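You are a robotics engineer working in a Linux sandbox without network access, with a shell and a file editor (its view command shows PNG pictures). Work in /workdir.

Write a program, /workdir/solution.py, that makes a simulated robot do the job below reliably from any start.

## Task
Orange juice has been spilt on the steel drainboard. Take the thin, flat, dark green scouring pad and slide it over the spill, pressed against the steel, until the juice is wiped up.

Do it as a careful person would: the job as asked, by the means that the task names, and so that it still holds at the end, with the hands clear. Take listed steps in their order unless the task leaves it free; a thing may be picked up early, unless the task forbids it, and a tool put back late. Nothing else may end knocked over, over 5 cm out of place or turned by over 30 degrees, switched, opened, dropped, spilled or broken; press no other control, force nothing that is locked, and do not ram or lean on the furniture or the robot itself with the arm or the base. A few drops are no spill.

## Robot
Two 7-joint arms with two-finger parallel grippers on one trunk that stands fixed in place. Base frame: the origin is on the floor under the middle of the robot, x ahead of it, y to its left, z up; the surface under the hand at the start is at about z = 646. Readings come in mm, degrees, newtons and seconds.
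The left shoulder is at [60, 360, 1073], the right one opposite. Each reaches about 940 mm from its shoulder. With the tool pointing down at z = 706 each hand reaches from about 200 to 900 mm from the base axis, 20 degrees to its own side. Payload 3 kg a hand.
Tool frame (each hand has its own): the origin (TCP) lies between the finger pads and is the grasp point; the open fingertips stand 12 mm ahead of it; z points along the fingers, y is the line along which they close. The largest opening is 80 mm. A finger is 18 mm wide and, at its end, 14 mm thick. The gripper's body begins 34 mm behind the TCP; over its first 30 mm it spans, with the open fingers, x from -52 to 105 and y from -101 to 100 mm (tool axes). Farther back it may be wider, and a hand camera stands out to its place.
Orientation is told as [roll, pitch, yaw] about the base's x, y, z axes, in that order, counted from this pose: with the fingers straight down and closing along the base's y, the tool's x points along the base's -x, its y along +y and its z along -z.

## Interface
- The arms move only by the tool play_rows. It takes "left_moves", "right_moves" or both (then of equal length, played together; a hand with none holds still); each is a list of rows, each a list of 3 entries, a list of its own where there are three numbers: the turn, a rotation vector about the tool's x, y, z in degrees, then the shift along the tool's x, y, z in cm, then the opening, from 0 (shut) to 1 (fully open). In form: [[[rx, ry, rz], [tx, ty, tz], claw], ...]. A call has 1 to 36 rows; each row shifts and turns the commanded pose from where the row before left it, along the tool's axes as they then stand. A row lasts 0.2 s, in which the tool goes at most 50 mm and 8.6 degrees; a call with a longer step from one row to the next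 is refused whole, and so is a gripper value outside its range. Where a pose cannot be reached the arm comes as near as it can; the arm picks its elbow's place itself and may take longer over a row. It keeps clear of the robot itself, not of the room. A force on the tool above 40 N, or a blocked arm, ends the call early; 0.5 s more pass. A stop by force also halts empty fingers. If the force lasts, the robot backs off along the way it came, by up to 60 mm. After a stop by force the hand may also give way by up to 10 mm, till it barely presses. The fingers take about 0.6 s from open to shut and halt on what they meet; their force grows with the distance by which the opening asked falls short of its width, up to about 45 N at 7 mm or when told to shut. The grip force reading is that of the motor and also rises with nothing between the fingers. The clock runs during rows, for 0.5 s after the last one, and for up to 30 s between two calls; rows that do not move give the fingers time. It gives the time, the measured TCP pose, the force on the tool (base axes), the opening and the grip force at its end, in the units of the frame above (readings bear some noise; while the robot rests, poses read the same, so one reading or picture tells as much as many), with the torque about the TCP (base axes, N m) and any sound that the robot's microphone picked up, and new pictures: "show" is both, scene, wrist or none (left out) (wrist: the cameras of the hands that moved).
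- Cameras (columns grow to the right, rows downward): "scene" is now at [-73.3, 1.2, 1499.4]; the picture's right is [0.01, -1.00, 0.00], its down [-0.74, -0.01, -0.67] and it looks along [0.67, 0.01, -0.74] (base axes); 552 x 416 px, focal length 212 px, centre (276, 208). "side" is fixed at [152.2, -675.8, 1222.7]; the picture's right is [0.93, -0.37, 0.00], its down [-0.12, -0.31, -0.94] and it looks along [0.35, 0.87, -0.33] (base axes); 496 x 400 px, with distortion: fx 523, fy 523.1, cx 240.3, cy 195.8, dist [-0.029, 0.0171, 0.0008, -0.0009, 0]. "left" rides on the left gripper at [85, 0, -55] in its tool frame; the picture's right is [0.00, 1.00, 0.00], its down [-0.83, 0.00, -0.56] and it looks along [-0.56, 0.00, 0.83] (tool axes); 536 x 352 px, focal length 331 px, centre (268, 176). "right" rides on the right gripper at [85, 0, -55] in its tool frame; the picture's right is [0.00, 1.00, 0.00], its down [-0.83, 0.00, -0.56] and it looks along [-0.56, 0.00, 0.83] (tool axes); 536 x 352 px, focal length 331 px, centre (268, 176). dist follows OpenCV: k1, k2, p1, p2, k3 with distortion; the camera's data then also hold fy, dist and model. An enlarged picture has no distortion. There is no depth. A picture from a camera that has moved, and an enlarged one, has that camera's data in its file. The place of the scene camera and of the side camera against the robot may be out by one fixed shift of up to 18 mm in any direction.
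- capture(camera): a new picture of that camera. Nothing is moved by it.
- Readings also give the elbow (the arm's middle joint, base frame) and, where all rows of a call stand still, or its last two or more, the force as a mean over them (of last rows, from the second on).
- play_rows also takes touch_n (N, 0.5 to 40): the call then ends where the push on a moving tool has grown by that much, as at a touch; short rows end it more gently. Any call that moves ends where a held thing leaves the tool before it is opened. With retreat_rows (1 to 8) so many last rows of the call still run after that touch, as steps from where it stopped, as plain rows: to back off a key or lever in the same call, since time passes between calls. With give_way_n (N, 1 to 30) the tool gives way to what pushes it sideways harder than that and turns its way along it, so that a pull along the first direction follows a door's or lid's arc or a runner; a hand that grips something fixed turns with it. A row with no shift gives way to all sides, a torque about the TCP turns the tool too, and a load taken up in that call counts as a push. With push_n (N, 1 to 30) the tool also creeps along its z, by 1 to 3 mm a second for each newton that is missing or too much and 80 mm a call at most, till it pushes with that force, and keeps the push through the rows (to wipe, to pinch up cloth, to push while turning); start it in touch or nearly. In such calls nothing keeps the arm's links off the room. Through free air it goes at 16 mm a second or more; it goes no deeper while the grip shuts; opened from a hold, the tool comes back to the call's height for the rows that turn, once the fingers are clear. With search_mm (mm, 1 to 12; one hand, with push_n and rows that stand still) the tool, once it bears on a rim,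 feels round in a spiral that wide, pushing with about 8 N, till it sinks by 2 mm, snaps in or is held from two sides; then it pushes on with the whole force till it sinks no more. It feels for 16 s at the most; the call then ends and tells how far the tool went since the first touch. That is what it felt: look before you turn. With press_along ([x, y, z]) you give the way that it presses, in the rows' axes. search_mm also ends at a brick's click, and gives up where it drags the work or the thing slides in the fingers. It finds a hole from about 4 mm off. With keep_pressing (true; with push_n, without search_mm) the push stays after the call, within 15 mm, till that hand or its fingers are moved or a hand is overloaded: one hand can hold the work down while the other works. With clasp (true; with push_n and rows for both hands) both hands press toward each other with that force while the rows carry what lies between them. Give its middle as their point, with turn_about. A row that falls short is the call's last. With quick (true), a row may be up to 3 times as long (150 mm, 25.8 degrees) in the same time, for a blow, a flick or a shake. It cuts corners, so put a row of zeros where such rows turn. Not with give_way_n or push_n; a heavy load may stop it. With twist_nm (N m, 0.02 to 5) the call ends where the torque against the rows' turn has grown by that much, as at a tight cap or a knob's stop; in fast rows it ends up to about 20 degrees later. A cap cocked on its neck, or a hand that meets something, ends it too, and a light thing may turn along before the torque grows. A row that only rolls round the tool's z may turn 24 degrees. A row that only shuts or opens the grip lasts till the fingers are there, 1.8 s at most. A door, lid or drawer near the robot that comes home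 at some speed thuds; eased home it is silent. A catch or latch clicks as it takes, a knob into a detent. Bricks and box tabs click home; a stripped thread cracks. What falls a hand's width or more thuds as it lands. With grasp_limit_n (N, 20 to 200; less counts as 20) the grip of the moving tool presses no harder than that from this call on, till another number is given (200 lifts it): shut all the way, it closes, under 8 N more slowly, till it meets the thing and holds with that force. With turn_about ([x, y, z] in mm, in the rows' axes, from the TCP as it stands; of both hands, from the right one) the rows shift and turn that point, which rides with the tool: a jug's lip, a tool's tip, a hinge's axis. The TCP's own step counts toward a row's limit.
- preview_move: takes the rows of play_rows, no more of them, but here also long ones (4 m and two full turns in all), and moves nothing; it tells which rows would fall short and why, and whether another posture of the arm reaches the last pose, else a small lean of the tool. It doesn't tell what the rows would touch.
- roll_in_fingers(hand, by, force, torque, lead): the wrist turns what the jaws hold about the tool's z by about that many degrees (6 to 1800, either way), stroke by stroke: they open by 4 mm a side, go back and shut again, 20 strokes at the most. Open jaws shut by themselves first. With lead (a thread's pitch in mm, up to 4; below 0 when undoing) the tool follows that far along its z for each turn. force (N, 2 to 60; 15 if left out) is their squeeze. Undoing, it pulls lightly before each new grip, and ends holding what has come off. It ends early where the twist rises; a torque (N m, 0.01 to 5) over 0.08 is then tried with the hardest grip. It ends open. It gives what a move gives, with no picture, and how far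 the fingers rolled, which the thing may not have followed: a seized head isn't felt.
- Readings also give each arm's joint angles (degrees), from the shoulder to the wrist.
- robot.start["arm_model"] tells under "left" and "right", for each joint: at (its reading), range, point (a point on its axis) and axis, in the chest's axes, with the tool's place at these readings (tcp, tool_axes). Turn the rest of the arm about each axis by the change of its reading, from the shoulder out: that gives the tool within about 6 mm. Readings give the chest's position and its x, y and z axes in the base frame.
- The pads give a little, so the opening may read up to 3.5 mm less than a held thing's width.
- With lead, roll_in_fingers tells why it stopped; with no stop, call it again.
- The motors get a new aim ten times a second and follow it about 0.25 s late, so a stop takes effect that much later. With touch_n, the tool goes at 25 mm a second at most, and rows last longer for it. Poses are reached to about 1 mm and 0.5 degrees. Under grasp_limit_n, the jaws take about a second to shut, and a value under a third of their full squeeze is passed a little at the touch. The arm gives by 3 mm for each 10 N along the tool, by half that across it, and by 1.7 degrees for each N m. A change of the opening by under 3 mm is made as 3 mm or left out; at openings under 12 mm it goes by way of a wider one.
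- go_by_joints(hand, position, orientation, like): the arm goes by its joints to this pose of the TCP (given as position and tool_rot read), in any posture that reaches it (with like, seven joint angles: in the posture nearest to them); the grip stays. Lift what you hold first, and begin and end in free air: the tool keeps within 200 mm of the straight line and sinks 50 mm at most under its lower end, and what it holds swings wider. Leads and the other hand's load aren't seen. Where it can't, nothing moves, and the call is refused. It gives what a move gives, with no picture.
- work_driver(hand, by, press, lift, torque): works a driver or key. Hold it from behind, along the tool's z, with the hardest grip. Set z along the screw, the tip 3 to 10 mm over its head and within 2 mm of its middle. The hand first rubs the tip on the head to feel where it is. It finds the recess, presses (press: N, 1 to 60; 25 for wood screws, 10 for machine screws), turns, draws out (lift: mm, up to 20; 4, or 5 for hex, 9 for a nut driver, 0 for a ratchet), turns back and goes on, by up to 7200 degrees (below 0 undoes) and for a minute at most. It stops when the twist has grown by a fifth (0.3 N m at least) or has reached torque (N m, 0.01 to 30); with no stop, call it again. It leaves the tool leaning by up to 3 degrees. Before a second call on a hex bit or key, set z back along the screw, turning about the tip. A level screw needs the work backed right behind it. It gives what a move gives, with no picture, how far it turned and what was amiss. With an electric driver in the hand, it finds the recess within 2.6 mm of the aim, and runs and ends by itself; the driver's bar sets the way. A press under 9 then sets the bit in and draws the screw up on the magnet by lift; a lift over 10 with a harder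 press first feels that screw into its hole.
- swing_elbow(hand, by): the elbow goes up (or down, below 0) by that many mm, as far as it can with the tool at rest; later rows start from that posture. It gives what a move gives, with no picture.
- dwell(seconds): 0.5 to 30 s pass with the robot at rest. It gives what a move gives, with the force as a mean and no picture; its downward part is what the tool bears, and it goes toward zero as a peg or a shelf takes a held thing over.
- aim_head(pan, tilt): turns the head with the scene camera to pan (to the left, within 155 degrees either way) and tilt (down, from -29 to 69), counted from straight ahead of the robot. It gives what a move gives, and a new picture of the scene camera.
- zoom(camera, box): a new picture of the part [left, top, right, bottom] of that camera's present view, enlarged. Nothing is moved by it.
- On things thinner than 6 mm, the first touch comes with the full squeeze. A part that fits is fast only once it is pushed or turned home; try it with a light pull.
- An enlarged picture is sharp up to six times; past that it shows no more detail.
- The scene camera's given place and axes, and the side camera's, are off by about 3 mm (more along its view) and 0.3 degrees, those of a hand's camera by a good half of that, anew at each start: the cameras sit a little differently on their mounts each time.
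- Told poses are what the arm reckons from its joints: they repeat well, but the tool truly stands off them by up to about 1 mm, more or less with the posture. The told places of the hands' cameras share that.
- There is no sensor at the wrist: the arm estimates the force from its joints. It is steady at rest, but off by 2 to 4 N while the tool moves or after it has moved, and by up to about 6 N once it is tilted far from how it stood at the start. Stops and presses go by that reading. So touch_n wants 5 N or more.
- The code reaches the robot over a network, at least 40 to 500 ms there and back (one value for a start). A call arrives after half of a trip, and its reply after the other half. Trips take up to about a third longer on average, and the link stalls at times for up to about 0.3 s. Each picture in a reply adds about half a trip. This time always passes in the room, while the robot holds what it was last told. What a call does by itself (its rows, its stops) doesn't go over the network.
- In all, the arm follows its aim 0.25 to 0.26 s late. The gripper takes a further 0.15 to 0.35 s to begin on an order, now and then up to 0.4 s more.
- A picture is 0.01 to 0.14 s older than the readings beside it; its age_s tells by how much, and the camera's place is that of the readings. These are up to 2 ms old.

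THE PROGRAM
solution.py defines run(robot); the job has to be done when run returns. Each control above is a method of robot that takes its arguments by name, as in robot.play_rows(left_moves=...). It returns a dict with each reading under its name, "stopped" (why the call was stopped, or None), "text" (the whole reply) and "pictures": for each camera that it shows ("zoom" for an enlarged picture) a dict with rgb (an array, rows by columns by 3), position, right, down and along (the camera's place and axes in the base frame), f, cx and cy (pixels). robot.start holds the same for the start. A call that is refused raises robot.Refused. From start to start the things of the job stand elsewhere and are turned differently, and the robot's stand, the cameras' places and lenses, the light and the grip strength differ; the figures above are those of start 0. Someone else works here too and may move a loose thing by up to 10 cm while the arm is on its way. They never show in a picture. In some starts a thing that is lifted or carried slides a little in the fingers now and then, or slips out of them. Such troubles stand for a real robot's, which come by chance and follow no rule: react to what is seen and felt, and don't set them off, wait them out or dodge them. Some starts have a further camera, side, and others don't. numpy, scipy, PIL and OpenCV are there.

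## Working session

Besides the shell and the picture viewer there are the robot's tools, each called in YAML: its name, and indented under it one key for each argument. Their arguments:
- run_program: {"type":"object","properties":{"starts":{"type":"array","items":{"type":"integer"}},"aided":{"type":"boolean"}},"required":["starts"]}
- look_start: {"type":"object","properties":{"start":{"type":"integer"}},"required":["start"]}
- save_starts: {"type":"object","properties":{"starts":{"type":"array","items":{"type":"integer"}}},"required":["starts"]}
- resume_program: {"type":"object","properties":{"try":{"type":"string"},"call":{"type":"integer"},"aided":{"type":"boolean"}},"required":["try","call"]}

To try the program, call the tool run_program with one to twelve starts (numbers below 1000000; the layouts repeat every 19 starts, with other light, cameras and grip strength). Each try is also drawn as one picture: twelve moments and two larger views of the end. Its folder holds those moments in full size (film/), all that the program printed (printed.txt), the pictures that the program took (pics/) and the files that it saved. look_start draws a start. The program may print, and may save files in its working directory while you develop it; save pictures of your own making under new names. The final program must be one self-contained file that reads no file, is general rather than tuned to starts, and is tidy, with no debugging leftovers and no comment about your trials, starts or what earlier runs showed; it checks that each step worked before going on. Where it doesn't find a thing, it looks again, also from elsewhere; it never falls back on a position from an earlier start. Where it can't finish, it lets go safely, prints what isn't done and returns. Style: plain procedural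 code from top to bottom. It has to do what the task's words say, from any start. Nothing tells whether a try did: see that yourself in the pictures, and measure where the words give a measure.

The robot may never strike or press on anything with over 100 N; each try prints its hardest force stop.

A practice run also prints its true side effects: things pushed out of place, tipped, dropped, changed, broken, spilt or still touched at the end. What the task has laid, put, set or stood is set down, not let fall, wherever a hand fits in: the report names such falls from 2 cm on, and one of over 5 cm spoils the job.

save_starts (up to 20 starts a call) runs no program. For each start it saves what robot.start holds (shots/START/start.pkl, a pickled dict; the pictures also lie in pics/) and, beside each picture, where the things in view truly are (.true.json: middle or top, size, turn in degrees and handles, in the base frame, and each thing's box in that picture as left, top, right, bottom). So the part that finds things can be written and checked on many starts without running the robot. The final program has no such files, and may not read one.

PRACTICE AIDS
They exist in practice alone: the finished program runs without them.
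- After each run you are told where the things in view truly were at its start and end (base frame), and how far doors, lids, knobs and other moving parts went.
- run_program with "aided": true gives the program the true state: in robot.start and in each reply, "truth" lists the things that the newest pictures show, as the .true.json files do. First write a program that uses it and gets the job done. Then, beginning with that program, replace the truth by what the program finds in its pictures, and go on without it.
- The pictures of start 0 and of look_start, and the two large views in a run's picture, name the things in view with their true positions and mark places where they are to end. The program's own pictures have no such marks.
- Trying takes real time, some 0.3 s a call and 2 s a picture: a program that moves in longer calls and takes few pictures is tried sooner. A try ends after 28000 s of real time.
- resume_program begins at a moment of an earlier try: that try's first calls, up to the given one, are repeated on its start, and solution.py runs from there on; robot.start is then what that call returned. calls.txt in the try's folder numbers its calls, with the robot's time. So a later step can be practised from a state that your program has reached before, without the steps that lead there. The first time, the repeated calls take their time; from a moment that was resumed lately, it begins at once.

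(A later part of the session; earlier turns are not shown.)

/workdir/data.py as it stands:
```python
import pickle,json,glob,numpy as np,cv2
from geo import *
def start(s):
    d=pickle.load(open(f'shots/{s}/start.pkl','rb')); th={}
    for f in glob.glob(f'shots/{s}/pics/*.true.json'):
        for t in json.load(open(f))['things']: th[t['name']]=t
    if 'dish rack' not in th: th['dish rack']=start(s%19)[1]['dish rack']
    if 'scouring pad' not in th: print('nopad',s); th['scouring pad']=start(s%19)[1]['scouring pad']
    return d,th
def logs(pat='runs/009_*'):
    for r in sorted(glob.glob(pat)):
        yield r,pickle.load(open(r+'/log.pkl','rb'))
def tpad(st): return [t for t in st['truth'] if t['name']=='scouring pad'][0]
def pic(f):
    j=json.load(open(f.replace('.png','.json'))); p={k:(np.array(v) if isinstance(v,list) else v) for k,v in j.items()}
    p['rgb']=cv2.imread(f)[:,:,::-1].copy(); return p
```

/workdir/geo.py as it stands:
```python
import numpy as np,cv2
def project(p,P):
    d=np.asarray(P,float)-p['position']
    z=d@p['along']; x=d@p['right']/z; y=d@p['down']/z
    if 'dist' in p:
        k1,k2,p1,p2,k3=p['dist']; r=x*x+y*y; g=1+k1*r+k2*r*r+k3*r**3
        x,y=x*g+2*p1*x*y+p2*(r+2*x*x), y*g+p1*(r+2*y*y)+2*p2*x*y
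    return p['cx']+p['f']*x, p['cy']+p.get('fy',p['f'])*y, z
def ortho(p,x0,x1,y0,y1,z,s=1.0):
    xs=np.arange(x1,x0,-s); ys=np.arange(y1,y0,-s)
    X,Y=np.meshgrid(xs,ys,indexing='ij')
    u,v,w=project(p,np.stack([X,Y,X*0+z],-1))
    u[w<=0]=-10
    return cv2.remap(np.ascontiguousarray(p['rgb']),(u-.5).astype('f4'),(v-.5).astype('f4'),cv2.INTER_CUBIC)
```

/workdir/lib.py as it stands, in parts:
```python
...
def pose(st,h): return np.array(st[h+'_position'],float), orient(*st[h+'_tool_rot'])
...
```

```bash
cd /workdir; cat > solution.py <<'E'
"""Wipe spilt orange juice off the drainboard with the dark green scouring pad.

The pad is wider than the jaws open, so the left hand takes it as a flat hand
would: both fingertips press it on to the steel and slide it. The head camera
finds the juice; the wrist camera finds the pad and watches it while it slides.

Lengths are in mm, angles in degrees and forces in N, all in the base frame.
A pad's pose is [x, y, yaw], with yaw the heading of its long side. `now` is the
robot's latest reply and `site` holds what has been measured of the drainboard.
"""

import cv2
import numpy as np
from scipy import ndimage
from scipy.spatial.transform import Rotation

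PAD_HALF = np.array([75.0, 50.0])           # half the pad's length and width
PAD_THICKNESS = 9.0
ROUGH_TOP = 810.0                           # worktop level for the first look; then measured
REACH_BOX = (250.0, 750.0, -500.0, 500.0)   # x from, x to, y from, y to

DOWN = np.diag([-1.0, 1.0, -1.0])           # tool axes with the fingers straight down
TIP = 12.0                                  # the fingertips stand this far ahead of the TCP
OPENING = 0.3                               # fingertips a little apart keep the pad from turning
TIP_CORNERS = np.array([[x, y] for x in (-9.0, 9.0) for y in (-26.0, 26.0)])
PRESS = 9.0                                 # push on the pad while it slides
SLIDE_STEP = 1.0                            # per row; slow, so the fingers hold and the juice soaks in
MAX_ROWS = 36
ROUNDS = 8


class Unfinished(Exception):
    """The job cannot go on; the message says why."""


# ------------------------------------------------------------------ geometry

def tool_pose(now, hand="left"):
    turn = Rotation.from_euler("xyz", now[hand + "_tool_rot"], degrees=True)
    return np.array(now[hand + "_position"], float), turn.as_matrix() @ DOWN


def box_around(points, x_margin, y_margin):
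    points = np.atleast_2d(points)
    low, high = points.min(0), points.max(0)
    return low[0] - x_margin, high[0] + x_margin, low[1] - y_margin, high[1] + y_margin


def grid(box, cell):
    return np.stack(np.meshgrid(np.arange(box[0], box[1], cell),
                                np.arange(box[2], box[3], cell), indexing="ij"), -1)


def middle_of(points):
    return (points.min(0) + points.max(0)) / 2


def depth_under(pad, points):
    """How far inside the pad's outline the points lie; negative outside."""
    cos, sin = np.cos(np.radians(pad[2])), np.sin(np.radians(pad[2]))
    local = (points - pad[:2]) @ np.array([[cos, -sin], [sin, cos]])
    return (PAD_HALF - np.abs(local)).min(-1)


def tip_margin(pad, spots):
    """How far the fingertips stay from the pad's edge with the hand over each spot."""
    return depth_under(pad, spots[..., None, :] + TIP_CORNERS).min(-1)


# ------------------------------------------------------------------ pictures

def project(picture, points):
    """Pixel columns and rows of base-frame points."""
    rays = np.asarray(points, float) - picture["position"]
    depth = np.maximum(rays @ picture["along"], 1e-3)
    return (picture["cx"] - 0.5 + picture["f"] * (rays @ picture["right"]) / depth,
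            picture["cy"] - 0.5 + picture["f"] * (rays @ picture["down"]) / depth)


def plan_view(picture, box, height, cell):
    """The picture as seen from above on a level plane: places, colours, and which are in view."""
    places = grid(box, cell)
    points = np.dstack([places, np.full(places.shape[:2], height)])
    columns, rows = (part.astype(np.float32) for part in project(picture, points))
    pixels_per_cell = cell * picture["f"] / np.linalg.norm(points.mean((0, 1)) - picture["position"])
    rgb = cv2.GaussianBlur(picture["rgb"].astype(np.float32), (0, 0), max(0.6, pixels_per_cell / 2))
    free = picture.get("free", np.ones(rgb.shape[:2], np.uint8))
    colours = cv2.remap(rgb, columns, rows, cv2.INTER_LINEAR, borderMode=cv2.BORDER_REPLICATE)
    return places, colours, cv2.remap(free, columns, rows, cv2.INTER_NEAREST) > 0


def wrist_picture(robot, now):
    """A new picture from the left wrist, with a mask of what its own fingers leave free."""
    picture = dict(robot.capture(camera="left")["pictures"]["left"])
    position, axes = tool_pose(now)
    gap = now["left_grip_width"] / 2
    picture["free"] = np.ones(picture["rgb"].shape[:2], np.uint8)
    for side in (-1, 1):
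        corners = [[x, side * (gap + y), z] for x in (-13, 13)
                   for y, z in ((-2, TIP), (17, TIP), (-2, -34), (32, -34))]
        pixels = np.column_stack(project(picture, position + np.array(corners) @ axes.T))
        cv2.fillConvexPoly(picture["free"], cv2.convexHull(pixels.round().astype(np.int32)), 0)
    return picture


def head_picture(robot, site):
    """A new enlarged picture of the drainboard from the head, set right by its measured shift."""
    picture = dict(robot.zoom(camera="scene", box=site["zoom_box"])["pictures"]["zoom"])
    picture["position"] = picture["position"] + np.append(site["head_shift"], 0.0)
    return picture


def greenness(rgb):
    """About zero for steel, juice and all that is grey; above 0.1 for the pad."""
    red, green, blue = np.moveaxis(np.log(rgb + 8.0), -1, 0)
    return np.minimum(green - 0.65 * red - 0.35 * blue, green - blue)


def match_pad(picture, box, top, cell, yaws, level=None, expected=None):
    """Fit the pad's outline to the green in a box of the picture.

    Where its edges are out of view, the fit stays at the expected pose. Returns the pose,
    its agreement with the picture (0 to 1) and the greenness that parts pad from steel.
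    """
    places, rgb, seen = plan_view(picture, box, top - PAD_THICKNESS / 4, cell)
    if not seen.any():
        return None, 0.0, level
    green = greenness(rgb)
    if level is None:
        level = np.median(green[seen]) + 0.055
    votes = np.where(seen, np.clip((green - level) / 0.03, -1, 1), 0).astype(np.float32)
    reach = np.ceil(np.hypot(*PAD_HALF) / cell)
    offsets = cell * np.moveaxis(np.mgrid[-reach:reach + 1, -reach:reach + 1], 0, -1)
    best, pad = -np.inf, None
    for yaw in yaws:
        outline = np.clip(depth_under(np.array([0, 0, yaw]), offsets) / (3 * cell) + 0.5, 0, 1)
        score = cell ** 2 * cv2.filter2D(votes, -1, outline, borderType=cv2.BORDER_CONSTANT)
        if expected is not None:
            score = score - 4 * np.linalg.norm(places - expected[:2], axis=-1) - 6 * abs(yaw - expected[2])
        if score.max() > best:
            best = score.max()
            weights = np.exp((score - best) / 10)
            pad = np.append(np.tensordot(weights, places) / weights.sum(), yaw)
    depth = depth_under(pad, places)
    inside, found = seen & (depth > 0), (votes > 0) & (depth > -20)
    return pad, (inside & found).sum() / max((inside | found).sum(), 1500 / cell ** 2), level


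def find_pad(picture, box, top):
    """The pad's pose, or None, from a search at all headings; and the level of its green."""
    pad, agreement, level = match_pad(picture, box, top, 4.0, np.arange(0, 180, 10))
    if agreement > 0.5:
        pad, agreement, _ = match_pad(picture, box_around(pad[:2], 115, 115), top, 1.5,
                                      pad[2] + np.arange(-8, 9), level)
    return (pad if agreement > 0.65 else None), level


def track_pad(robot, now, site, expected):
    """The pad's pose from close above it, or None if it is not about where it is expected."""
    pad, agreement, _ = match_pad(wrist_picture(robot, now), box_around(expected[:2], 125, 125), site["top"],
                                  1.5, expected[2] + np.arange(-10, 11), site["level"], expected)
    return pad if agreement > 0.7 and np.linalg.norm(pad[:2] - expected[:2]) < 40 else None


def find_juice(picture, box, top, pad, contrast=None):
    """Places, 2 mm apart, where the steel is orange; and how strongly the juice stands out."""
    places, rgb, seen = plan_view(picture, box, top - PAD_THICKNESS, 2.0)
    hue, saturation, _ = np.moveaxis(cv2.cvtColor(rgb / 255, cv2.COLOR_RGB2HSV), -1, 0)
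    orange = seen & (depth_under(pad, places) < 0) & (hue > 15) & (hue < 42) & (saturation > 0.38)
    warmth = rgb[..., 0] - rgb[..., 2]
    excess = warmth - cv2.medianBlur(warmth.clip(0, 255).astype(np.uint8), 71)
    if contrast is None:
        contrast = max(ndimage.uniform_filter(np.where(orange, excess, 0), 9).max(), 40.0)
    labels, _ = ndimage.label(orange & (excess > 0.4 * contrast))
    strong = np.bincount(labels.ravel(), (excess > 0.55 * contrast).ravel()) >= 3
    return places[strong[labels] & (labels > 0)], contrast


# ------------------------------------------------------------------ motion

def move(robot, now, target, hand="left", step=35.0, **options):
    """Take a hand in a straight line to the target, with the fingers down."""
    position, axes = tool_pose(now, hand)
    shift = np.asarray(target, float) - position
    turn = Rotation.from_matrix(axes.T @ DOWN).as_rotvec(degrees=True)
    count = int(np.ceil(max(np.linalg.norm(shift) / step, np.linalg.norm(turn) / 7, 1)))
    rows = []
    for _ in range(count):
        rows.append([(turn / count).tolist(), (axes.T @ shift / count / 10).tolist(), OPENING])
        axes = axes @ Rotation.from_rotvec(turn / count, degrees=True).as_matrix()
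    for first in range(0, count, MAX_ROWS):
        now.update(robot.play_rows(**{hand + "_moves": rows[first:first + MAX_ROWS]}, **options))
        if now["stopped"]:
            break


def travel(robot, now, target, hand="left"):
    """A move through free air, which has to arrive."""
    move(robot, now, target, hand)
    if np.linalg.norm(tool_pose(now, hand)[0] - target) > 15:
        raise Unfinished(f"the {hand} hand did not get to {np.round(target)} ({now['stopped']})")


def push(robot, now, shift, count):
    """Press down and go level by the shift, in so many rows."""
    step = tool_pose(now)[1].T @ np.append(shift, 0.0) / count / 10
    now.update(robot.play_rows(left_moves=[[[0, 0, 0], [float(step[0]), float(step[1]), 0], OPENING]] * count,
                               push_n=PRESS))


def let_go(robot, now):
    """Lift the fingers straight off the pad, then up and back, away from what stands behind it."""
    move(robot, now, tool_pose(now)[0] + [0, 0, 20], step=8.0)
    move(robot, now, tool_pose(now)[0] + [-30, 0, 70])


def go_to_lookout(robot, now, site, y):
    """Above and in front of the drainboard, where both wrist and head have a free view of it."""
    travel(robot, now, np.array([site["spill_middle"][0] - 45, y, site["top"] + 250]))


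# ------------------------------------------------------------------ steps

def clear_the_way(robot, now):
    """Draw both hands back from the worktop's things, and put the idle one aside."""
    for hand in ("left", "right"):
        travel(robot, now, np.array([380.0, tool_pose(now, hand)[0][1], 1080.0]), hand)
    travel(robot, now, np.array([380.0, -470.0, 1080.0]), "right")


def look_round(robot, now):
    """Find the pad and the spill roughly with the head; returns the new site and the pad."""
    for pan, tilt in ((0, 50), (10, 58), (-25, 50), (30, 50), (0, 35), (0, 68)):
        picture = robot.aim_head(pan=pan, tilt=tilt)["pictures"]["scene"]
        pad, _ = find_pad(picture, REACH_BOX, ROUGH_TOP)
        if pad is not None:
            juice, _ = find_juice(picture, box_around(pad[:2], 120, 320), ROUGH_TOP, pad)
            if len(juice) > 50:
                middle = np.median(juice, 0)
                box = box_around([pad[:2], middle], 140, 160)
                columns, rows = project(picture, [[x, y, ROUGH_TOP] for x in box[:2] for y in box[2:]])
                height, width = picture["rgb"].shape[:2]
                zoom_box = np.clip([columns.min(), rows.min(), columns.max(), rows.max()], 0, [width, height] * 2)
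                return {"top": ROUGH_TOP, "spill_middle": middle, "head_shift": np.zeros(2),
                        "zoom_box": [int(edge) for edge in zoom_box]}, pad
        travel(robot, now, np.array([380.0, 470.0, 1080.0]))
    raise Unfinished("the pad and the spill were not found")


def measure_site(robot, now, site, pad):
    """Measure the pad's height from two wrist views, and place the spill by the pad."""
    for aside in (0.0, 40.0, -40.0):
        pictures, poses = [], []
        for y in (pad[1] + aside - 100, pad[1] + aside):
            go_to_lookout(robot, now, site, y)
            pictures.append(wrist_picture(robot, now))
            poses.append(find_pad(pictures[-1], box_around(pad[:2], 170, 230), site["top"])[0])
        if poses[0] is None or poses[1] is None:
            continue
        eyes = [picture["position"] for picture in pictures]
        scale = 1 - (poses[1][1] - poses[0][1]) / (eyes[1][1] - eyes[0][1])
        if abs(scale - 1) > 0.2 or abs(poses[1][0] - poses[0][0]) > 6:
            continue
        top = eyes[1][2] - (eyes[1][2] - site["top"]) / scale
        near, level = find_pad(pictures[1], box_around(pad[:2], 170, 230), top)
        picture = head_picture(robot, site)
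        far, _ = find_pad(picture, box_around(pad[:2], 170, 230), top)
        if near is None or far is None or np.linalg.norm(near[:2] - far[:2]) > 45:
            continue
        spill, contrast = find_juice(picture, box_around(site["spill_middle"], 90, 110), top, far)
        if len(spill) > 50:
            spill = spill + near[:2] - far[:2]
            site.update(top=top, level=level, contrast=contrast, head_shift=near[:2] - far[:2], home=near,
                        spill=spill, spill_middle=middle_of(spill), wiped=np.zeros(len(spill), bool),
                        hand_limit=middle_of(spill)[0] + 20)
            return near, spill
    raise Unfinished("the pad and the spill could not be measured from close by")


def survey(robot, now, site, pad):
    """Look anew where the pad lies and what juice is to be seen."""
    last = pad
    for aside in (0.0, -110.0, 110.0):
        go_to_lookout(robot, now, site, (site["home"][1] + last[1]) / 2 + aside)
        pad, level = find_pad(wrist_picture(robot, now), box_around(last[:2], 170, 260), site["top"])
        if pad is not None:
            site["level"] = level
            board = box_around(np.vstack([site["spill"], [site["spill_middle"][0], site["home"][1]]]), 50, 55)
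            juice, _ = find_juice(head_picture(robot, site), board, site["top"], pad, site["contrast"])
            return pad, juice
    raise Unfinished("the pad is no longer to be seen on the drainboard")


def plan_route(site, pad, juice):
    """Places for the pad's middle: over all the juice, to and fro, and back to where it lay."""
    middle = site["spill_middle"]
    way = np.sign(middle[1] - site["home"][1])
    lane, route = pad[0], []
    if len(juice):
        # The pad's middle stays over steel: no farther out than just past the spill's end.
        last_y = way * ((way * site["spill"][:, 1]).max() + 15)
        stroke = np.linspace(site["home"][1], last_y, 60)
        lanes = middle[0] + np.arange(-30.0, 41.0, 2.0)
        cover = np.array([[depth_under(np.array([x, y, pad[2]]), juice) for y in stroke] for x in lanes])
        cover = np.maximum.accumulate(cover.clip(-5, 18), axis=1)
        # Of the lanes that cover the juice well, take one away from the worktop's front edge.
        merit = cover[:, -1].mean(1) + 0.1 * cover[:, -1].min(1) - 0.01 * np.abs(lanes - middle[0] - 10)
        lane, cover = lanes[merit.argmax()], cover[merit.argmax()]
        covered_at = stroke[(cover > cover[-1] - 1).all(1).argmax()]
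        end = way * min(max(way * covered_at + 15, way * middle_of(juice)[1]), way * last_y)
        route = [[lane, pad[1]], [lane, end], [lane, end - way * 70], [lane, end]]
    rest = np.array([lane, site["home"][1] + way * 4, pad[2]])
    while depth_under(rest, site["spill"]).max() > -8:
        rest[1] -= way * 2
    return np.array(route + [rest[:2]])


def take_pad(robot, now, site, pad):
    """Set both fingertips on the pad and press. Returns its pose, or None if it is not under them."""
    # Near the pad's middle, but the hand keeps to the open steel in line with the spill.
    spots = grid(box_around(pad[:2], 40, 40), 2.0).reshape(-1, 2)
    merit = (3 * np.minimum(tip_margin(pad, spots), 15) - np.maximum(spots[:, 0] - site["hand_limit"], 0)
             - 0.2 * np.linalg.norm(spots - pad[:2], axis=1))
    touch = np.append(spots[merit.argmax()], site["top"] + TIP)
    if tool_pose(now)[0][2] > touch[2] + 100:
        travel(robot, now, touch + [-30, 0, 100])

    for height, step, force in ((20.0, 5.0, 8.0), (-7.0, 1.5, 5.0)):
        move(robot, now, touch + [0, 0, height], step=step, touch_n=force)
        if now["stopped"] and tool_pose(now)[0][2] > touch[2] + 8:
            print("The hand met something above the pad; it will keep nearer to the robot.")
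            site["hand_limit"] = min(site["hand_limit"], touch[0]) - 10
            return None
        seen = track_pad(robot, now, site, pad)
        if seen is None or np.linalg.norm(seen[:2] - pad[:2]) > 10:
            print("The pad is not where it was seen; looking again.")
            return None
    if not now["stopped"]:
        print("The fingers did not feel the pad; looking again.")
        site["top"] -= 3
        return None
    site["top"] = tool_pose(now)[0][2] - TIP
    push(robot, now, np.zeros(2), 6)
    return seen


def slide_pad(robot, now, site, pad, route):
    """Slide the pressed pad along the route, steering by sight. Returns its last pose."""
    for goal in route:
        setbacks = 0
        while np.linalg.norm(goal - pad[:2]) > 5 and setbacks < 3:
            distance = np.linalg.norm(goal - pad[:2])
            length = distance / np.ceil(distance / (MAX_ROWS * SLIDE_STEP))
            before = tool_pose(now)[0]
            push(robot, now, (goal - pad[:2]) * length / distance, min(int(np.ceil(length / SLIDE_STEP)), MAX_ROWS))
            hand = tool_pose(now)[0]
            seen = track_pad(robot, now, site, pad + np.append((hand - before)[:2], 0.0))
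            if seen is None or hand[2] < site["top"] + TIP - 8:
                print("The pad has left the fingers; looking again.")
                return pad
            pad = seen
            setbacks += np.linalg.norm(goal - pad[:2]) > distance - 0.4 * length
            if now["left_force"][2] > 2:
                site["wiped"] |= depth_under(pad, site["spill"]) > 0
            if tip_margin(pad, hand[:2]) < 6:
                move(robot, now, hand + [0, 0, 20], step=8.0)
                seen = take_pad(robot, now, site, pad)
                if seen is None:
                    return pad
                pad = seen
    return pad


def wipe_up(robot, now):
    """Wipe and look, until the whole spill has been wiped over and the bare steel shows no juice."""
    clear_the_way(robot, now)
    site, pad = look_round(robot, now)
    pad, juice = measure_site(robot, now, site, pad)
    for _ in range(ROUNDS):
        held = take_pad(robot, now, site, pad)
        if held is not None:
            to_wipe = np.vstack([juice, site["spill"][~site["wiped"]]])
            pad = slide_pad(robot, now, site, held, plan_route(site, held, to_wipe))
        let_go(robot, now)
        pad, juice = survey(robot, now, site, pad)
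        in_view = depth_under(pad, site["spill"]).max() < 0
        if site["wiped"].all() and in_view and len(juice) == 0:
            return
    raise Unfinished(f"{site['wiped'].mean():.0%} of the spill was wiped over, "
                     f"and about {4 * len(juice)} square mm of juice still show")


def run(robot):
    now = dict(robot.start)
    try:
        wipe_up(robot, now)
        print("Done: the juice is wiped up, the pad lies beside the place and the hands are clear.")
    except (Unfinished, robot.Refused) as trouble:
        print("Not done, the juice is not known to be wiped up:", trouble)
        if tool_pose(now)[0][2] < ROUGH_TOP + 100:
            let_go(robot, now)
E
cp solution.py main.py
cat > dbg.py <<'E'


# ---- development logging
import pickle as _pk
_track=track_pad
def track_pad(robot, now, site, expected):
    pad=_track(robot,now,site,expected)
    t=[x for x in (now.get('truth') or []) if x['name']=='scouring pad']
    _LOG.append('trk t=%.0f hand %s F %s exp %s got %s true %s %s'%(now['clock'],np.round(now['left_position'],1),now['left_force'],np.round(expected),None if pad is None else np.round(pad),t and (t[0]['centre'],t[0]['yaw'],t[0]['tilt']),(now['stopped'] or '')[:0] + ('STOP40' if now['stopped'] and 'limit' in now['stopped'] else '')))
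    return pad
_plan=plan_route
def plan_route(site,pad,juice):
    r=_plan(site,pad,juice); _LOG.append('plan top %.1f spill %s..%s shift %s contrast %.0f pad %s n %d route %s'%(site['top'],site['spill'].min(0).round(),site['spill'].max(0).round(),site['head_shift'].round(),site['contrast'],pad.round(),len(juice),r.round().tolist())); return r
_ms=measure_site
def measure_site(robot,now,site,pad):
    r=_ms(robot,now,site,pad); _LOG.append('site top %.1f pad %s n %d level %.3f'%(site['top'],r[0].round(1),len(r[1]),site['level'])); return r
_sv=survey
def survey(robot,now,site,pad):
    r=_sv(robot,now,site,pad); _LOG.append('survey pad %s juice %d %s wiped %.2f'%(r[0].round(1),len(r[1]),len(r[1]) and (r[1].min(0).round(),r[1].max(0).round()),site['wiped'].mean())); return r
_LOG=[]
_run=run
def run(robot):
    try: _run(robot)
    finally: open('dbg.txt','w').write('\n'.join(_LOG)+'\n')
E
cat main.py dbg.py > solution.py
cat > tp.py <<'E'
from data import *
import main as m
np.set_printoptions(suppress=True,precision=1,linewidth=200)
d,th=start(5); p=d['pictures']['scene']; k=np.array(th['dish rack']['centre'])[:2]
pad,_=m.find_pad(p,m.REACH_BOX,810); j,_=m.find_juice(p,m.box_around(pad[:2],120,320),809,pad)
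sp=j-(pad[:2]-th['scouring pad']['centre'][:2])-k
for s in range(19):
    d,th=start(s); k=np.array(th['dish rack']['centre'])[:2]; t=th['scouring pad']
    pad=np.r_[t['centre'][:2]-k,t['yaw']]
    site=dict(spill=sp,spill_middle=m.middle_of(sp),home=pad)
    r=m.plan_route(site,pad,sp)
    h=75*abs(np.cos(np.radians(pad[2])))+50*abs(np.sin(np.radians(pad[2])))
    print(s,pad,r.round().tolist(),'x extent',np.round([r[1,0]-h,r[1,0]+h]),'min depth',np.max([m.depth_under(np.r_[r[1,0],y,pad[2]],sp) for y in np.linspace(pad[1],r[1,1],80)],0).min().round())
E
python3 tp.py
```

```text
0 [-209.   43.  -95.] [[-233.0, 43.0], [-233.0, -103.0], [-233.0, -33.0], [-233.0, -103.0], [-233.0, 39.0]] x extent [-289. -177.] min depth 20.0
1 [-241.   58.  -66.] [[-231.0, 58.0], [-231.0, -121.0], [-231.0, -51.0], [-231.0, -121.0], [-231.0, 54.0]] x extent [-307. -155.] min depth 24.0
2 [-242.   73.   76.] [[-231.0, 73.0], [-231.0, -103.0], [-231.0, -33.0], [-231.0, -103.0], [-231.0, 69.0]] x extent [-298. -164.] min depth 24.0
3 [-205.   37.  -88.] [[-235.0, 37.0], [-235.0, -119.0], [-235.0, -49.0], [-235.0, -119.0], [-235.0, 33.0]] x extent [-288. -182.] min depth 18.0
4 [-252.   39. -180.] [[-231.0, 39.0], [-231.0, -125.0], [-231.0, -55.0], [-231.0, -125.0], [-231.0, 35.0]] x extent [-306. -156.] min depth 33.0
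5 [-222.   42.   98.] [[-231.0, 42.0], [-231.0, -145.0], [-231.0, -75.0], [-231.0, -145.0], [-231.0, 38.0]] x extent [-291. -171.] min depth 19.0
6 [-248.   68.  176.] [[-231.0, 68.0], [-231.0, -126.0], [-231.0, -56.0], [-231.0, -126.0], [-231.0, 64.0]] x extent [-309. -153.] min depth 34.0
7 [-233.   57. -128.] [[-231.0, 57.0], [-231.0, -118.0], [-231.0, -48.0], [-231.0, -118.0], [-231.0, 53.0]] x extent [-317. -145.] min depth 27.0
8 [-203.   48. -108.] [[-231.0, 48.0], [-231.0, -103.0], [-231.0, -33.0], [-231.0, -103.0], [-231.0, 44.0]] x extent [-302. -160.] min depth 26.0
9 [-259.   47.   83.] [[-231.0, 47.0], [-231.0, -103.0], [-231.0, -33.0], [-231.0, -103.0], [-231.0, 43.0]] x extent [-290. -172.] min depth 19.0
10 [-212.   76.  102.] [[-231.0, 76.0], [-231.0, -133.0], [-231.0, -63.0], [-231.0, -133.0], [-231.0, 72.0]] x extent [-296. -166.] min depth 20.0
11 [-243.   65.   53.] [[-231.0, 65.0], [-231.0, -116.0], [-231.0, -46.0], [-231.0, -116.0], [-231.0, 61.0]] x extent [-316. -146.] min depth 26.0
12 [-224.   90.   -4.] [[-231.0, 90.0], [-231.0, -126.0], [-231.0, -56.0], [-231.0, -126.0], [-231.0, 86.0]] x extent [-309. -153.] min depth 34.0
13 [-210.   60.    2.] [[-231.0, 60.0], [-231.0, -128.0], [-231.0, -58.0], [-231.0, -128.0], [-231.0, 56.0]] x extent [-308. -154.] min depth 36.0
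14 [-276.   75.  -90.] [[-237.0, 75.0], [-237.0, -103.0], [-237.0, -33.0], [-237.0, -103.0], [-237.0, 71.0]] x extent [-287. -187.] min depth 19.0
15 [-245.   92.   -8.] [[-231.0, 92.0], [-231.0, -126.0], [-231.0, -56.0], [-231.0, -126.0], [-231.0, 88.0]] x extent [-312. -150.] min depth 33.0
16 [-216.   60. -175.] [[-231.0, 60.0], [-231.0, -128.0], [-231.0, -58.0], [-231.0, -128.0], [-231.0, 56.0]] x extent [-310. -152.] min depth 35.0
17 [-250.   71.  -70.] [[-231.0, 71.0], [-231.0, -126.0], [-231.0, -56.0], [-231.0, -126.0], [-231.0, 67.0]] x extent [-304. -158.] min depth 23.0
18 [-238.   43.   11.] [[-231.0, 43.0], [-231.0, -128.0], [-231.0, -58.0], [-231.0, -128.0], [-231.0, 39.0]] x extent [-314. -148.] min depth 35.0
```

run_program:
  starts: [0,4]
  aided: true

```text
start 0: the program ran to its end; ended at 166 s after 62 calls; force stops 0; side effects: none; picture: runs/011_start0/film.png
truly, at the start (base frame, mm): scouring pad middle [461.0, 25.0, 805.0], turned -95.0 degrees; cup peg middle [542.0, 98.0, 886.0], turned -90.0 degrees; vacuum flask middle [623.0, 110.0, 967.0], turned 153.0 degrees; small bowl middle [599.0, -122.0, 901.0], turned -91.0 degrees; deep plate middle [661.0, -95.0, 941.0], turned -86.0 degrees; heater spout middle [720.0, -317.0, 940.0], turned to 0.0 degrees (shut 0.0, open 16.0); hot water lever middle [732.0, -252.0, 1171.0], turned to 0.0 degrees (shut 0.0, open 80.0); deep plate middle [700.0, -94.0, 943.0], turned -87.0 degrees; flask cap middle [630.0, 53.0, 849.0], turned -90.0 degrees; food tub middle [690.0, 81.0, 898.0], turned -90.0 degrees; water temperature dial middle [737.0, -142.0, 1160.0], turned to -15.0 degrees (shut -55.0, open 55.0); drip tray spout middle [652.0, -209.0, 805.0], turned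 to -0.0 degrees (shut -30.0, open 30.0); lid middle [776.0, -252.0, 928.0], turned -70.0 degrees; dish rack middle [670.0, -18.0, 903.0], turned -90.0 degrees; washing-up liquid bottle middle [776.0, -252.0, 866.0], turned -70.0 degrees; bottle brush middle [751.0, 142.0, 914.0], turned -22.0 degrees
truly, at the end (base frame, mm): scouring pad middle [430.0, 22.0, 805.0], turned -94.0 degrees; cup peg middle [542.0, 98.0, 886.0], turned -90.0 degrees; vacuum flask middle [623.0, 110.0, 967.0], turned 153.0 degrees; small bowl middle [599.0, -122.0, 901.0], turned -91.0 degrees; deep plate middle [661.0, -95.0, 941.0], turned -86.0 degrees; flask cap middle [630.0, 53.0, 849.0], turned -90.0 degrees; dish rack middle [670.0, -18.0, 903.0], turned -90.0 degrees; food tub middle [690.0, 81.0, 898.0], turned -90.0 degrees; deep plate middle [700.0, -94.0, 943.0], turned -87.0 degrees; drip tray middle [660.0, -19.0, 817.0], turned -90.0 degrees; heater spout middle [720.0, -317.0, 940.0], turned to 0.0 degrees (shut 0.0, open 16.0); water temperature dial middle [737.0, -142.0, 1160.0], turned to -15.0 degrees (shut -55.0, open 55.0); bottle brush middle [751.0, 142.0, 914.0], turned -22.0 degrees; top sink drawer middle [514.0, -20.0, 666.0], slid to 0.0 (shut 0.0, open 340.0); hot water lever middle [732.0, -252.0, 1171.0], turned to 0.0 degrees (shut 0.0, open 80.0); drip tray spout middle [652.0, -209.0, 805.0], turned to -0.0 degrees (shut -30.0, open 30.0)
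truly, parts that move: heater spout turns from 0 (shut) to 16 (open) degrees: 0 at the start, 0 to 0 on the way, 0 at the end; hot water lever turns from 0 (shut) to 80 (open) degrees: 0 at the start, 0 to 0 on the way, 0 at the end; water temperature dial turns from -55 (shut) to 55 (open) degrees: -15 at the start, -15 to -15 on the way, -15 at the end; drip tray spout turns from -30 (shut) to 30 (open) degrees: -0 at the start, -0 to -0 on the way, -0 at the end; water stop valve turns from 0 (shut) to 90 (open) degrees: 90 at the start, 90 to 90 on the way, 90 at the end; top sink drawer slides from 0 (shut) to 340 (open) mm: 0 at the start, 0 to 0 on the way, 0 at the end; right burner knob turns from 0 (shut) to 150 (open) degrees: 0 at the start, 0 to 0 on the way, 0 at the end; middle sink drawer slides from 0 (shut) to 340 (open) mm: 0 at the start, 0 to 0 on the way, 0 at the end
The pad is not where it was seen; looking again.
Done: the juice is wiped up, the pad lies beside the place and the hands are clear.

start 4: the program ran to its end; ended at 163 s after 68 calls; force stops 0; side effects: none; picture: runs/011_start4/film.png
truly, at the start (base frame, mm): scouring pad middle [468.0, 71.0, 805.0], turned -180.0 degrees; small bowl middle [649.0, -72.0, 901.0], turned -91.0 degrees; vacuum flask middle [673.0, 160.0, 967.0], turned 153.0 degrees; cup peg middle [592.0, 148.0, 886.0], turned -90.0 degrees; deep plate middle [711.0, -45.0, 941.0], turned -86.0 degrees; deep plate middle [750.0, -44.0, 943.0], turned -87.0 degrees; heater spout middle [770.0, -267.0, 940.0], turned to 0.0 degrees (shut 0.0, open 16.0); drip tray spout middle [702.0, -159.0, 805.0], turned to -0.0 degrees (shut -30.0, open 30.0); water temperature dial middle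 [787.0, -92.0, 1160.0], turned to -15.0 degrees (shut -55.0, open 55.0); food tub middle [740.0, 131.0, 898.0], turned -90.0 degrees; flask cap middle [680.0, 103.0, 849.0], turned -90.0 degrees; dish rack middle [720.0, 32.0, 903.0], turned -90.0 degrees; drip tray middle [710.0, 31.0, 817.0], turned -90.0 degrees; bottle brush middle [801.0, 192.0, 914.0], turned -22.0 degrees; washing-up liquid bottle middle [826.0, -202.0, 866.0], turned -70.0 degrees; spray trigger middle [900.0, 251.0, 1056.0], turned to -0.0 degrees (shut 0.0, open 24.0)
truly, at the end (base frame, mm): scouring pad middle [485.0, 68.0, 805.0], turned -180.0 degrees; cup peg middle [592.0, 148.0, 886.0], turned -90.0 degrees; vacuum flask middle [673.0, 160.0, 967.0], turned 153.0 degrees; small bowl middle [649.0, -72.0, 901.0], turned -91.0 degrees; deep plate middle [711.0, -45.0, 941.0], turned -86.0 degrees; flask cap middle [680.0, 103.0, 849.0], turned -90.0 degrees; dish rack middle [720.0, 32.0, 903.0], turned -90.0 degrees; food tub middle [740.0, 131.0, 898.0], turned -90.0 degrees; deep plate middle [750.0, -44.0, 943.0], turned -87.0 degrees; drip tray middle [710.0, 31.0, 817.0], turned -90.0 degrees; water temperature dial middle [787.0, -92.0, 1160.0], turned to -15.0 degrees (shut -55.0, open 55.0); bottle brush middle [801.0, 192.0, 914.0], turned -22.0 degrees; top sink drawer middle [564.0, 30.0, 666.0], slid to 0.0 (shut 0.0, open 340.0); drip tray spout middle [702.0, -159.0, 805.0], turned to -0.0 degrees (shut -30.0, open 30.0)
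truly, parts that move: heater spout turns from 0 (shut) to 16 (open) degrees: 0 at the start, 0 to 0 on the way, 0 at the end; drip tray spout turns from -30 (shut) to 30 (open) degrees: -0 at the start, -0 to -0 on the way, -0 at the end; water temperature dial turns from -55 (shut) to 55 (open) degrees: -15 at the start, -15 to -15 on the way, -15 at the end; spray trigger turns from 0 (shut) to 24 (open) degrees: -0 at the start, -0 to -0 on the way, -0 at the end; top sink drawer slides from 0 (shut) to 340 (open) mm: 0 at the start, 0 to 0 on the way, 0 at the end; water stop valve turns from 0 (shut) to 90 (open) degrees: 90 at the start, 90 to 90 on the way, 90 at the end; hot water lever turns from 0 (shut) to 80 (open) degrees: 0 at the start, 0 to 0 on the way, 0 at the end; right burner knob turns from 0 (shut) to 150 (open) degrees: 0 at the start, 0 to 0 on the way, 0 at the end
The pad is not where it was seen; looking again.
The fingers did not feel the pad; looking again.
Done: the juice is wiped up, the pad lies beside the place and the hands are clear.
```

```bash
cd /workdir; for R in $(ls -d runs/011*); do echo $R; cat $R/dbg.txt; done
```

```text
runs/011_start0
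site top 809.2 pad [459.9  24.2  85. ] n 819 level 0.047
trk t=20 hand [446.2  24.2 842.3] F [-0.6, -0.1, 2.1] exp [460.  24.  85.] got None true ([438.0, -61.0, 805.0], -94.0, 0) 
survey pad [436.9 -60.8  86. ] juice 439 (array([ 385., -172.]), array([ 463., -136.])) wiped 0.00
trk t=33 hand [436.9 -60.8 842.4] F [-1.5, 0.9, 1.3] exp [437. -61.  86.] got [437. -61.  86.] true ([438.0, -61.0, 805.0], -94.0, 0) 
trk t=37 hand [437.2 -61.2 821.2] F [-0.5, 0.2, 2.2] exp [437. -61.  86.] got [436. -60.  86.] true ([438.0, -61.0, 804.0], -94.0, 0) 
plan top 809.2 spill [ 399. -163.]..[453. -83.] shift [0. 8.] contrast 84 pad [436. -60.  86.] n 1258 route [[426.0, -60.0], [426.0, -178.0], [426.0, -108.0], [426.0, -178.0], [426.0, 20.0]]
trk t=43 hand [430.4 -61.2 818.2] F [4.7, 0.5, 9.4] exp [430. -60.  86.] got [429. -59.  86.] true ([432.0, -60.0, 803.0], -94.0, 0) 
trk t=50 hand [428.8 -90.2 818.5] F [1.7, 5.9, 9.3] exp [428. -88.  86.] got [427. -88.  86.] true ([430.0, -89.0, 803.0], -94.0, 0) 
trk t=58 hand [ 428.8 -120.8  818.4] F [0.1, 5.6, 7.7] exp [ 427. -119.   86.] got [ 427. -118.   86.] true ([430.0, -120.0, 803.0], -94.0, 0) 
trk t=65 hand [ 429.2 -150.   818.2] F [0.4, 5.8, 9.0] exp [ 428. -148.   86.] got [ 428. -148.   86.] true ([430.0, -149.0, 803.0], -94.0, 0) 
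trk t=73 hand [ 426.7 -181.1  818.2] F [0.8, 4.4, 9.5] exp [ 425. -179.   86.] got [ 426. -178.   86.] true ([428.0, -180.0, 803.0], -94.0, 0) 
trk t=81 hand [ 424.8 -148.   818.2] F [-1.9, -4.1, 8.9] exp [ 424. -145.   86.] got [ 424. -145.   86.] true ([426.0, -147.0, 803.0], -94.0, 0) 
trk t=86 hand [ 426.2 -130.1  818.3] F [-1.5, -5.4, 9.1] exp [ 425. -127.   86.] got [ 425. -127.   86.] true ([428.0, -129.0, 803.0], -94.0, 0) 
trk t=92 hand [ 426.3 -110.4  818.1] F [-0.3, -5.2, 9.5] exp [ 425. -107.   86.] got [ 425. -107.   86.] true ([428.0, -109.0, 803.0], -94.0, 0) 
trk t=100 hand [ 427.9 -143.7  818.3] F [0.6, 4.8, 8.4] exp [ 427. -141.   86.] got [ 426. -140.   86.] true ([429.0, -142.0, 803.0], -94.0, 0) 
trk t=105 hand [ 427.8 -162.3  818.6] F [-0.9, 5.1, 8.9] exp [ 426. -159.   86.] got [ 427. -159.   86.] true ([429.0, -161.0, 803.0], -94.0, 0) 
trk t=110 hand [ 426.1 -181.2  818.5] F [0.8, 4.4, 8.4] exp [ 425. -178.   86.] got [ 425. -178.   86.] true ([428.0, -180.0, 803.0], -94.0, 0) 
trk t=119 hand [ 424.7 -150.5  818.4] F [-0.4, -4.4, 7.5] exp [ 423. -147.   86.] got [ 424. -147.   86.] true ([426.0, -149.0, 803.0], -94.0, 0) 
trk t=127 hand [ 424.9 -116.8  818.2] F [-1.0, -4.9, 9.3] exp [ 424. -113.   86.] got [ 424. -114.   86.] true ([426.0, -115.0, 803.0], -94.0, 0) 
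trk t=135 hand [424.5 -82.1 818.2] F [-0.8, -5.8, 8.8] exp [423. -79.  86.] got [424. -81.  86.] true ([426.0, -82.0, 803.0], -94.0, 0) 
trk t=143 hand [424.7 -48.8 817.9] F [-1.5, -7.1, 10.3] exp [424. -47.  86.] got [423. -49.  86.] true ([426.0, -50.0, 803.0], -94.0, 0) 
trk t=152 hand [424.6 -13.1 818. ] F [-1.7, -5.6, 8.8] exp [423. -13.  86.] got [424. -14.  86.] true ([426.0, -15.0, 803.0], -94.0, 0) 
trk t=160 hand [428.   21.4 818.3] F [-2.5, -6.2, 9.0] exp [427.  21.  86.] got [427.  19.  86.] true ([430.0, 20.0, 803.0], -94.0, 0) 
survey pad [428.   21.5  86. ] juice 0 0 wiped 1.00
runs/011_start4
site top 814.3 pad [466.1  70.5   0. ] n 200 level 0.033
trk t=19 hand [466.6  70.7 846.9] F [-2.5, 0.6, -2.1] exp [466.  70.   0.] got None true ([470.0, 4.0, 805.0], -180.0, 0) 
survey pad [467.1   4.7   1. ] juice 252 (array([455., -96.]), array([495., -46.])) wiped 0.00
trk t=31 hand [468.1   5.2 846.2] F [-3.1, 0.1, 0.1] exp [467.   5.   1.] got [463.   4.   1.] true ([470.0, 4.0, 805.0], -180.0, 0) 
trk t=36 hand [466.6   4.9 819.2] F [-2.3, 1.9, 4.3] exp [467.   5.   1.] got [467.   3.   1.] true ([470.0, 4.0, 804.0], -180.0, 0) 
survey pad [468.1   3.7   1. ] juice 219 (array([459., -98.]), array([497., -48.])) wiped 0.00
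trk t=48 hand [468.2   3.6 842.4] F [-1.7, 0.2, 0.3] exp [468.   4.   1.] got [466.   3.   0.] true ([470.0, 4.0, 805.0], -180.0, 0) 
trk t=53 hand [468.4   4.2 819.7] F [-2.5, 0.5, 1.4] exp [468.   4.   1.] got [468.   3.   0.] true ([469.0, 4.0, 804.0], -180.0, 0) 
plan top 807.7 spill [449. -83.]..[499. -31.] shift [12. -4.] contrast 40 pad [468.   3.   0.] n 419 route [[484.0, 3.0], [484.0, -82.0], [484.0, -12.0], [484.0, -82.0], [484.0, 66.0]]
trk t=60 hand [484.8   3.7 817.1] F [-5.6, -1.1, 9.7] exp [484.   3.   0.] got [484.   2.   0.] true ([486.0, 3.0, 803.0], -180.0, 0) 
trk t=67 hand [487.4 -23.2 816.9] F [-2.6, 2.4, 7.7] exp [487. -24.   0.] got [487. -23.   0.] true ([488.0, -23.0, 803.0], -180.0, 0) 
trk t=74 hand [484.4 -53.5 816.8] F [-1.5, 5.3, 10.1] exp [484. -54.   0.] got [484. -53.   0.] true ([486.0, -52.0, 803.0], -180.0, 0) 
trk t=81 hand [484.2 -83.3 817. ] F [-1.7, 3.5, 8.1] exp [484. -83.   0.] got [485. -80.   1.] true ([486.0, -81.0, 803.0], -180.0, 0) 
trk t=89 hand [483.2 -53.1 816.9] F [-2.5, -5.6, 7.8] exp [484. -50.   1.] got [484. -50.   1.] true ([485.0, -51.0, 803.0], -180.0, 0) 
trk t=95 hand [482.9 -32.7 816.8] F [-0.7, -6.5, 8.8] exp [483. -30.   1.] got [483. -30.   1.] true ([484.0, -30.0, 803.0], -180.0, 0) 
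trk t=100 hand [484.5 -13.5 816.9] F [-3.2, -5.4, 10.0] exp [485. -11.   1.] got [485. -12.   1.] true ([486.0, -12.0, 803.0], -180.0, 0) 
trk t=108 hand [485.4 -46.1 817. ] F [-1.8, 1.8, 7.9] exp [486. -44.   1.] got [486. -43.   0.] true ([487.0, -43.0, 803.0], -180.0, 0) 
trk t=114 hand [484.3 -65.4 816.9] F [-0.7, 4.5, 9.1] exp [485. -63.   0.] got [485. -62.   0.] true ([486.0, -62.0, 803.0], -179.0, 0) 
trk t=119 hand [483.6 -86.4 816.7] F [-1.3, 5.0, 8.8] exp [484. -83.   0.] got [485. -82.   1.] true ([486.0, -82.0, 803.0], -179.0, 0) 
trk t=127 hand [482.6 -60.7 817. ] F [-2.0, -4.7, 9.1] exp [484. -56.   1.] got [484. -56.   1.] true ([485.0, -57.0, 803.0], -180.0, 0) 
trk t=134 hand [483.1 -29.  817.1] F [-3.0, -4.1, 7.2] exp [485. -25.   1.] got [484. -25.   0.] true ([485.0, -25.0, 803.0], -180.0, 0) 
trk t=142 hand [483.    1.7 816.8] F [-1.5, -6.6, 10.5] exp [484.   6.   0.] got [484.   5.   0.] true ([485.0, 5.0, 803.0], -180.0, 0) 
trk t=149 hand [482.8  32.7 816.8] F [-2.0, -5.1, 9.5] exp [484.  36.   0.] got [484.  36.   0.] true ([485.0, 36.0, 803.0], -180.0, 0) 
trk t=157 hand [482.9  63.8 817.3] F [-2.7, -5.2, 7.6] exp [484.  67.   0.] got [484.  67.   0.] true ([486.0, 67.0, 803.0], -180.0, 0) 
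survey pad [485.1  68.9   1. ] juice 0 0 wiped 1.00
```

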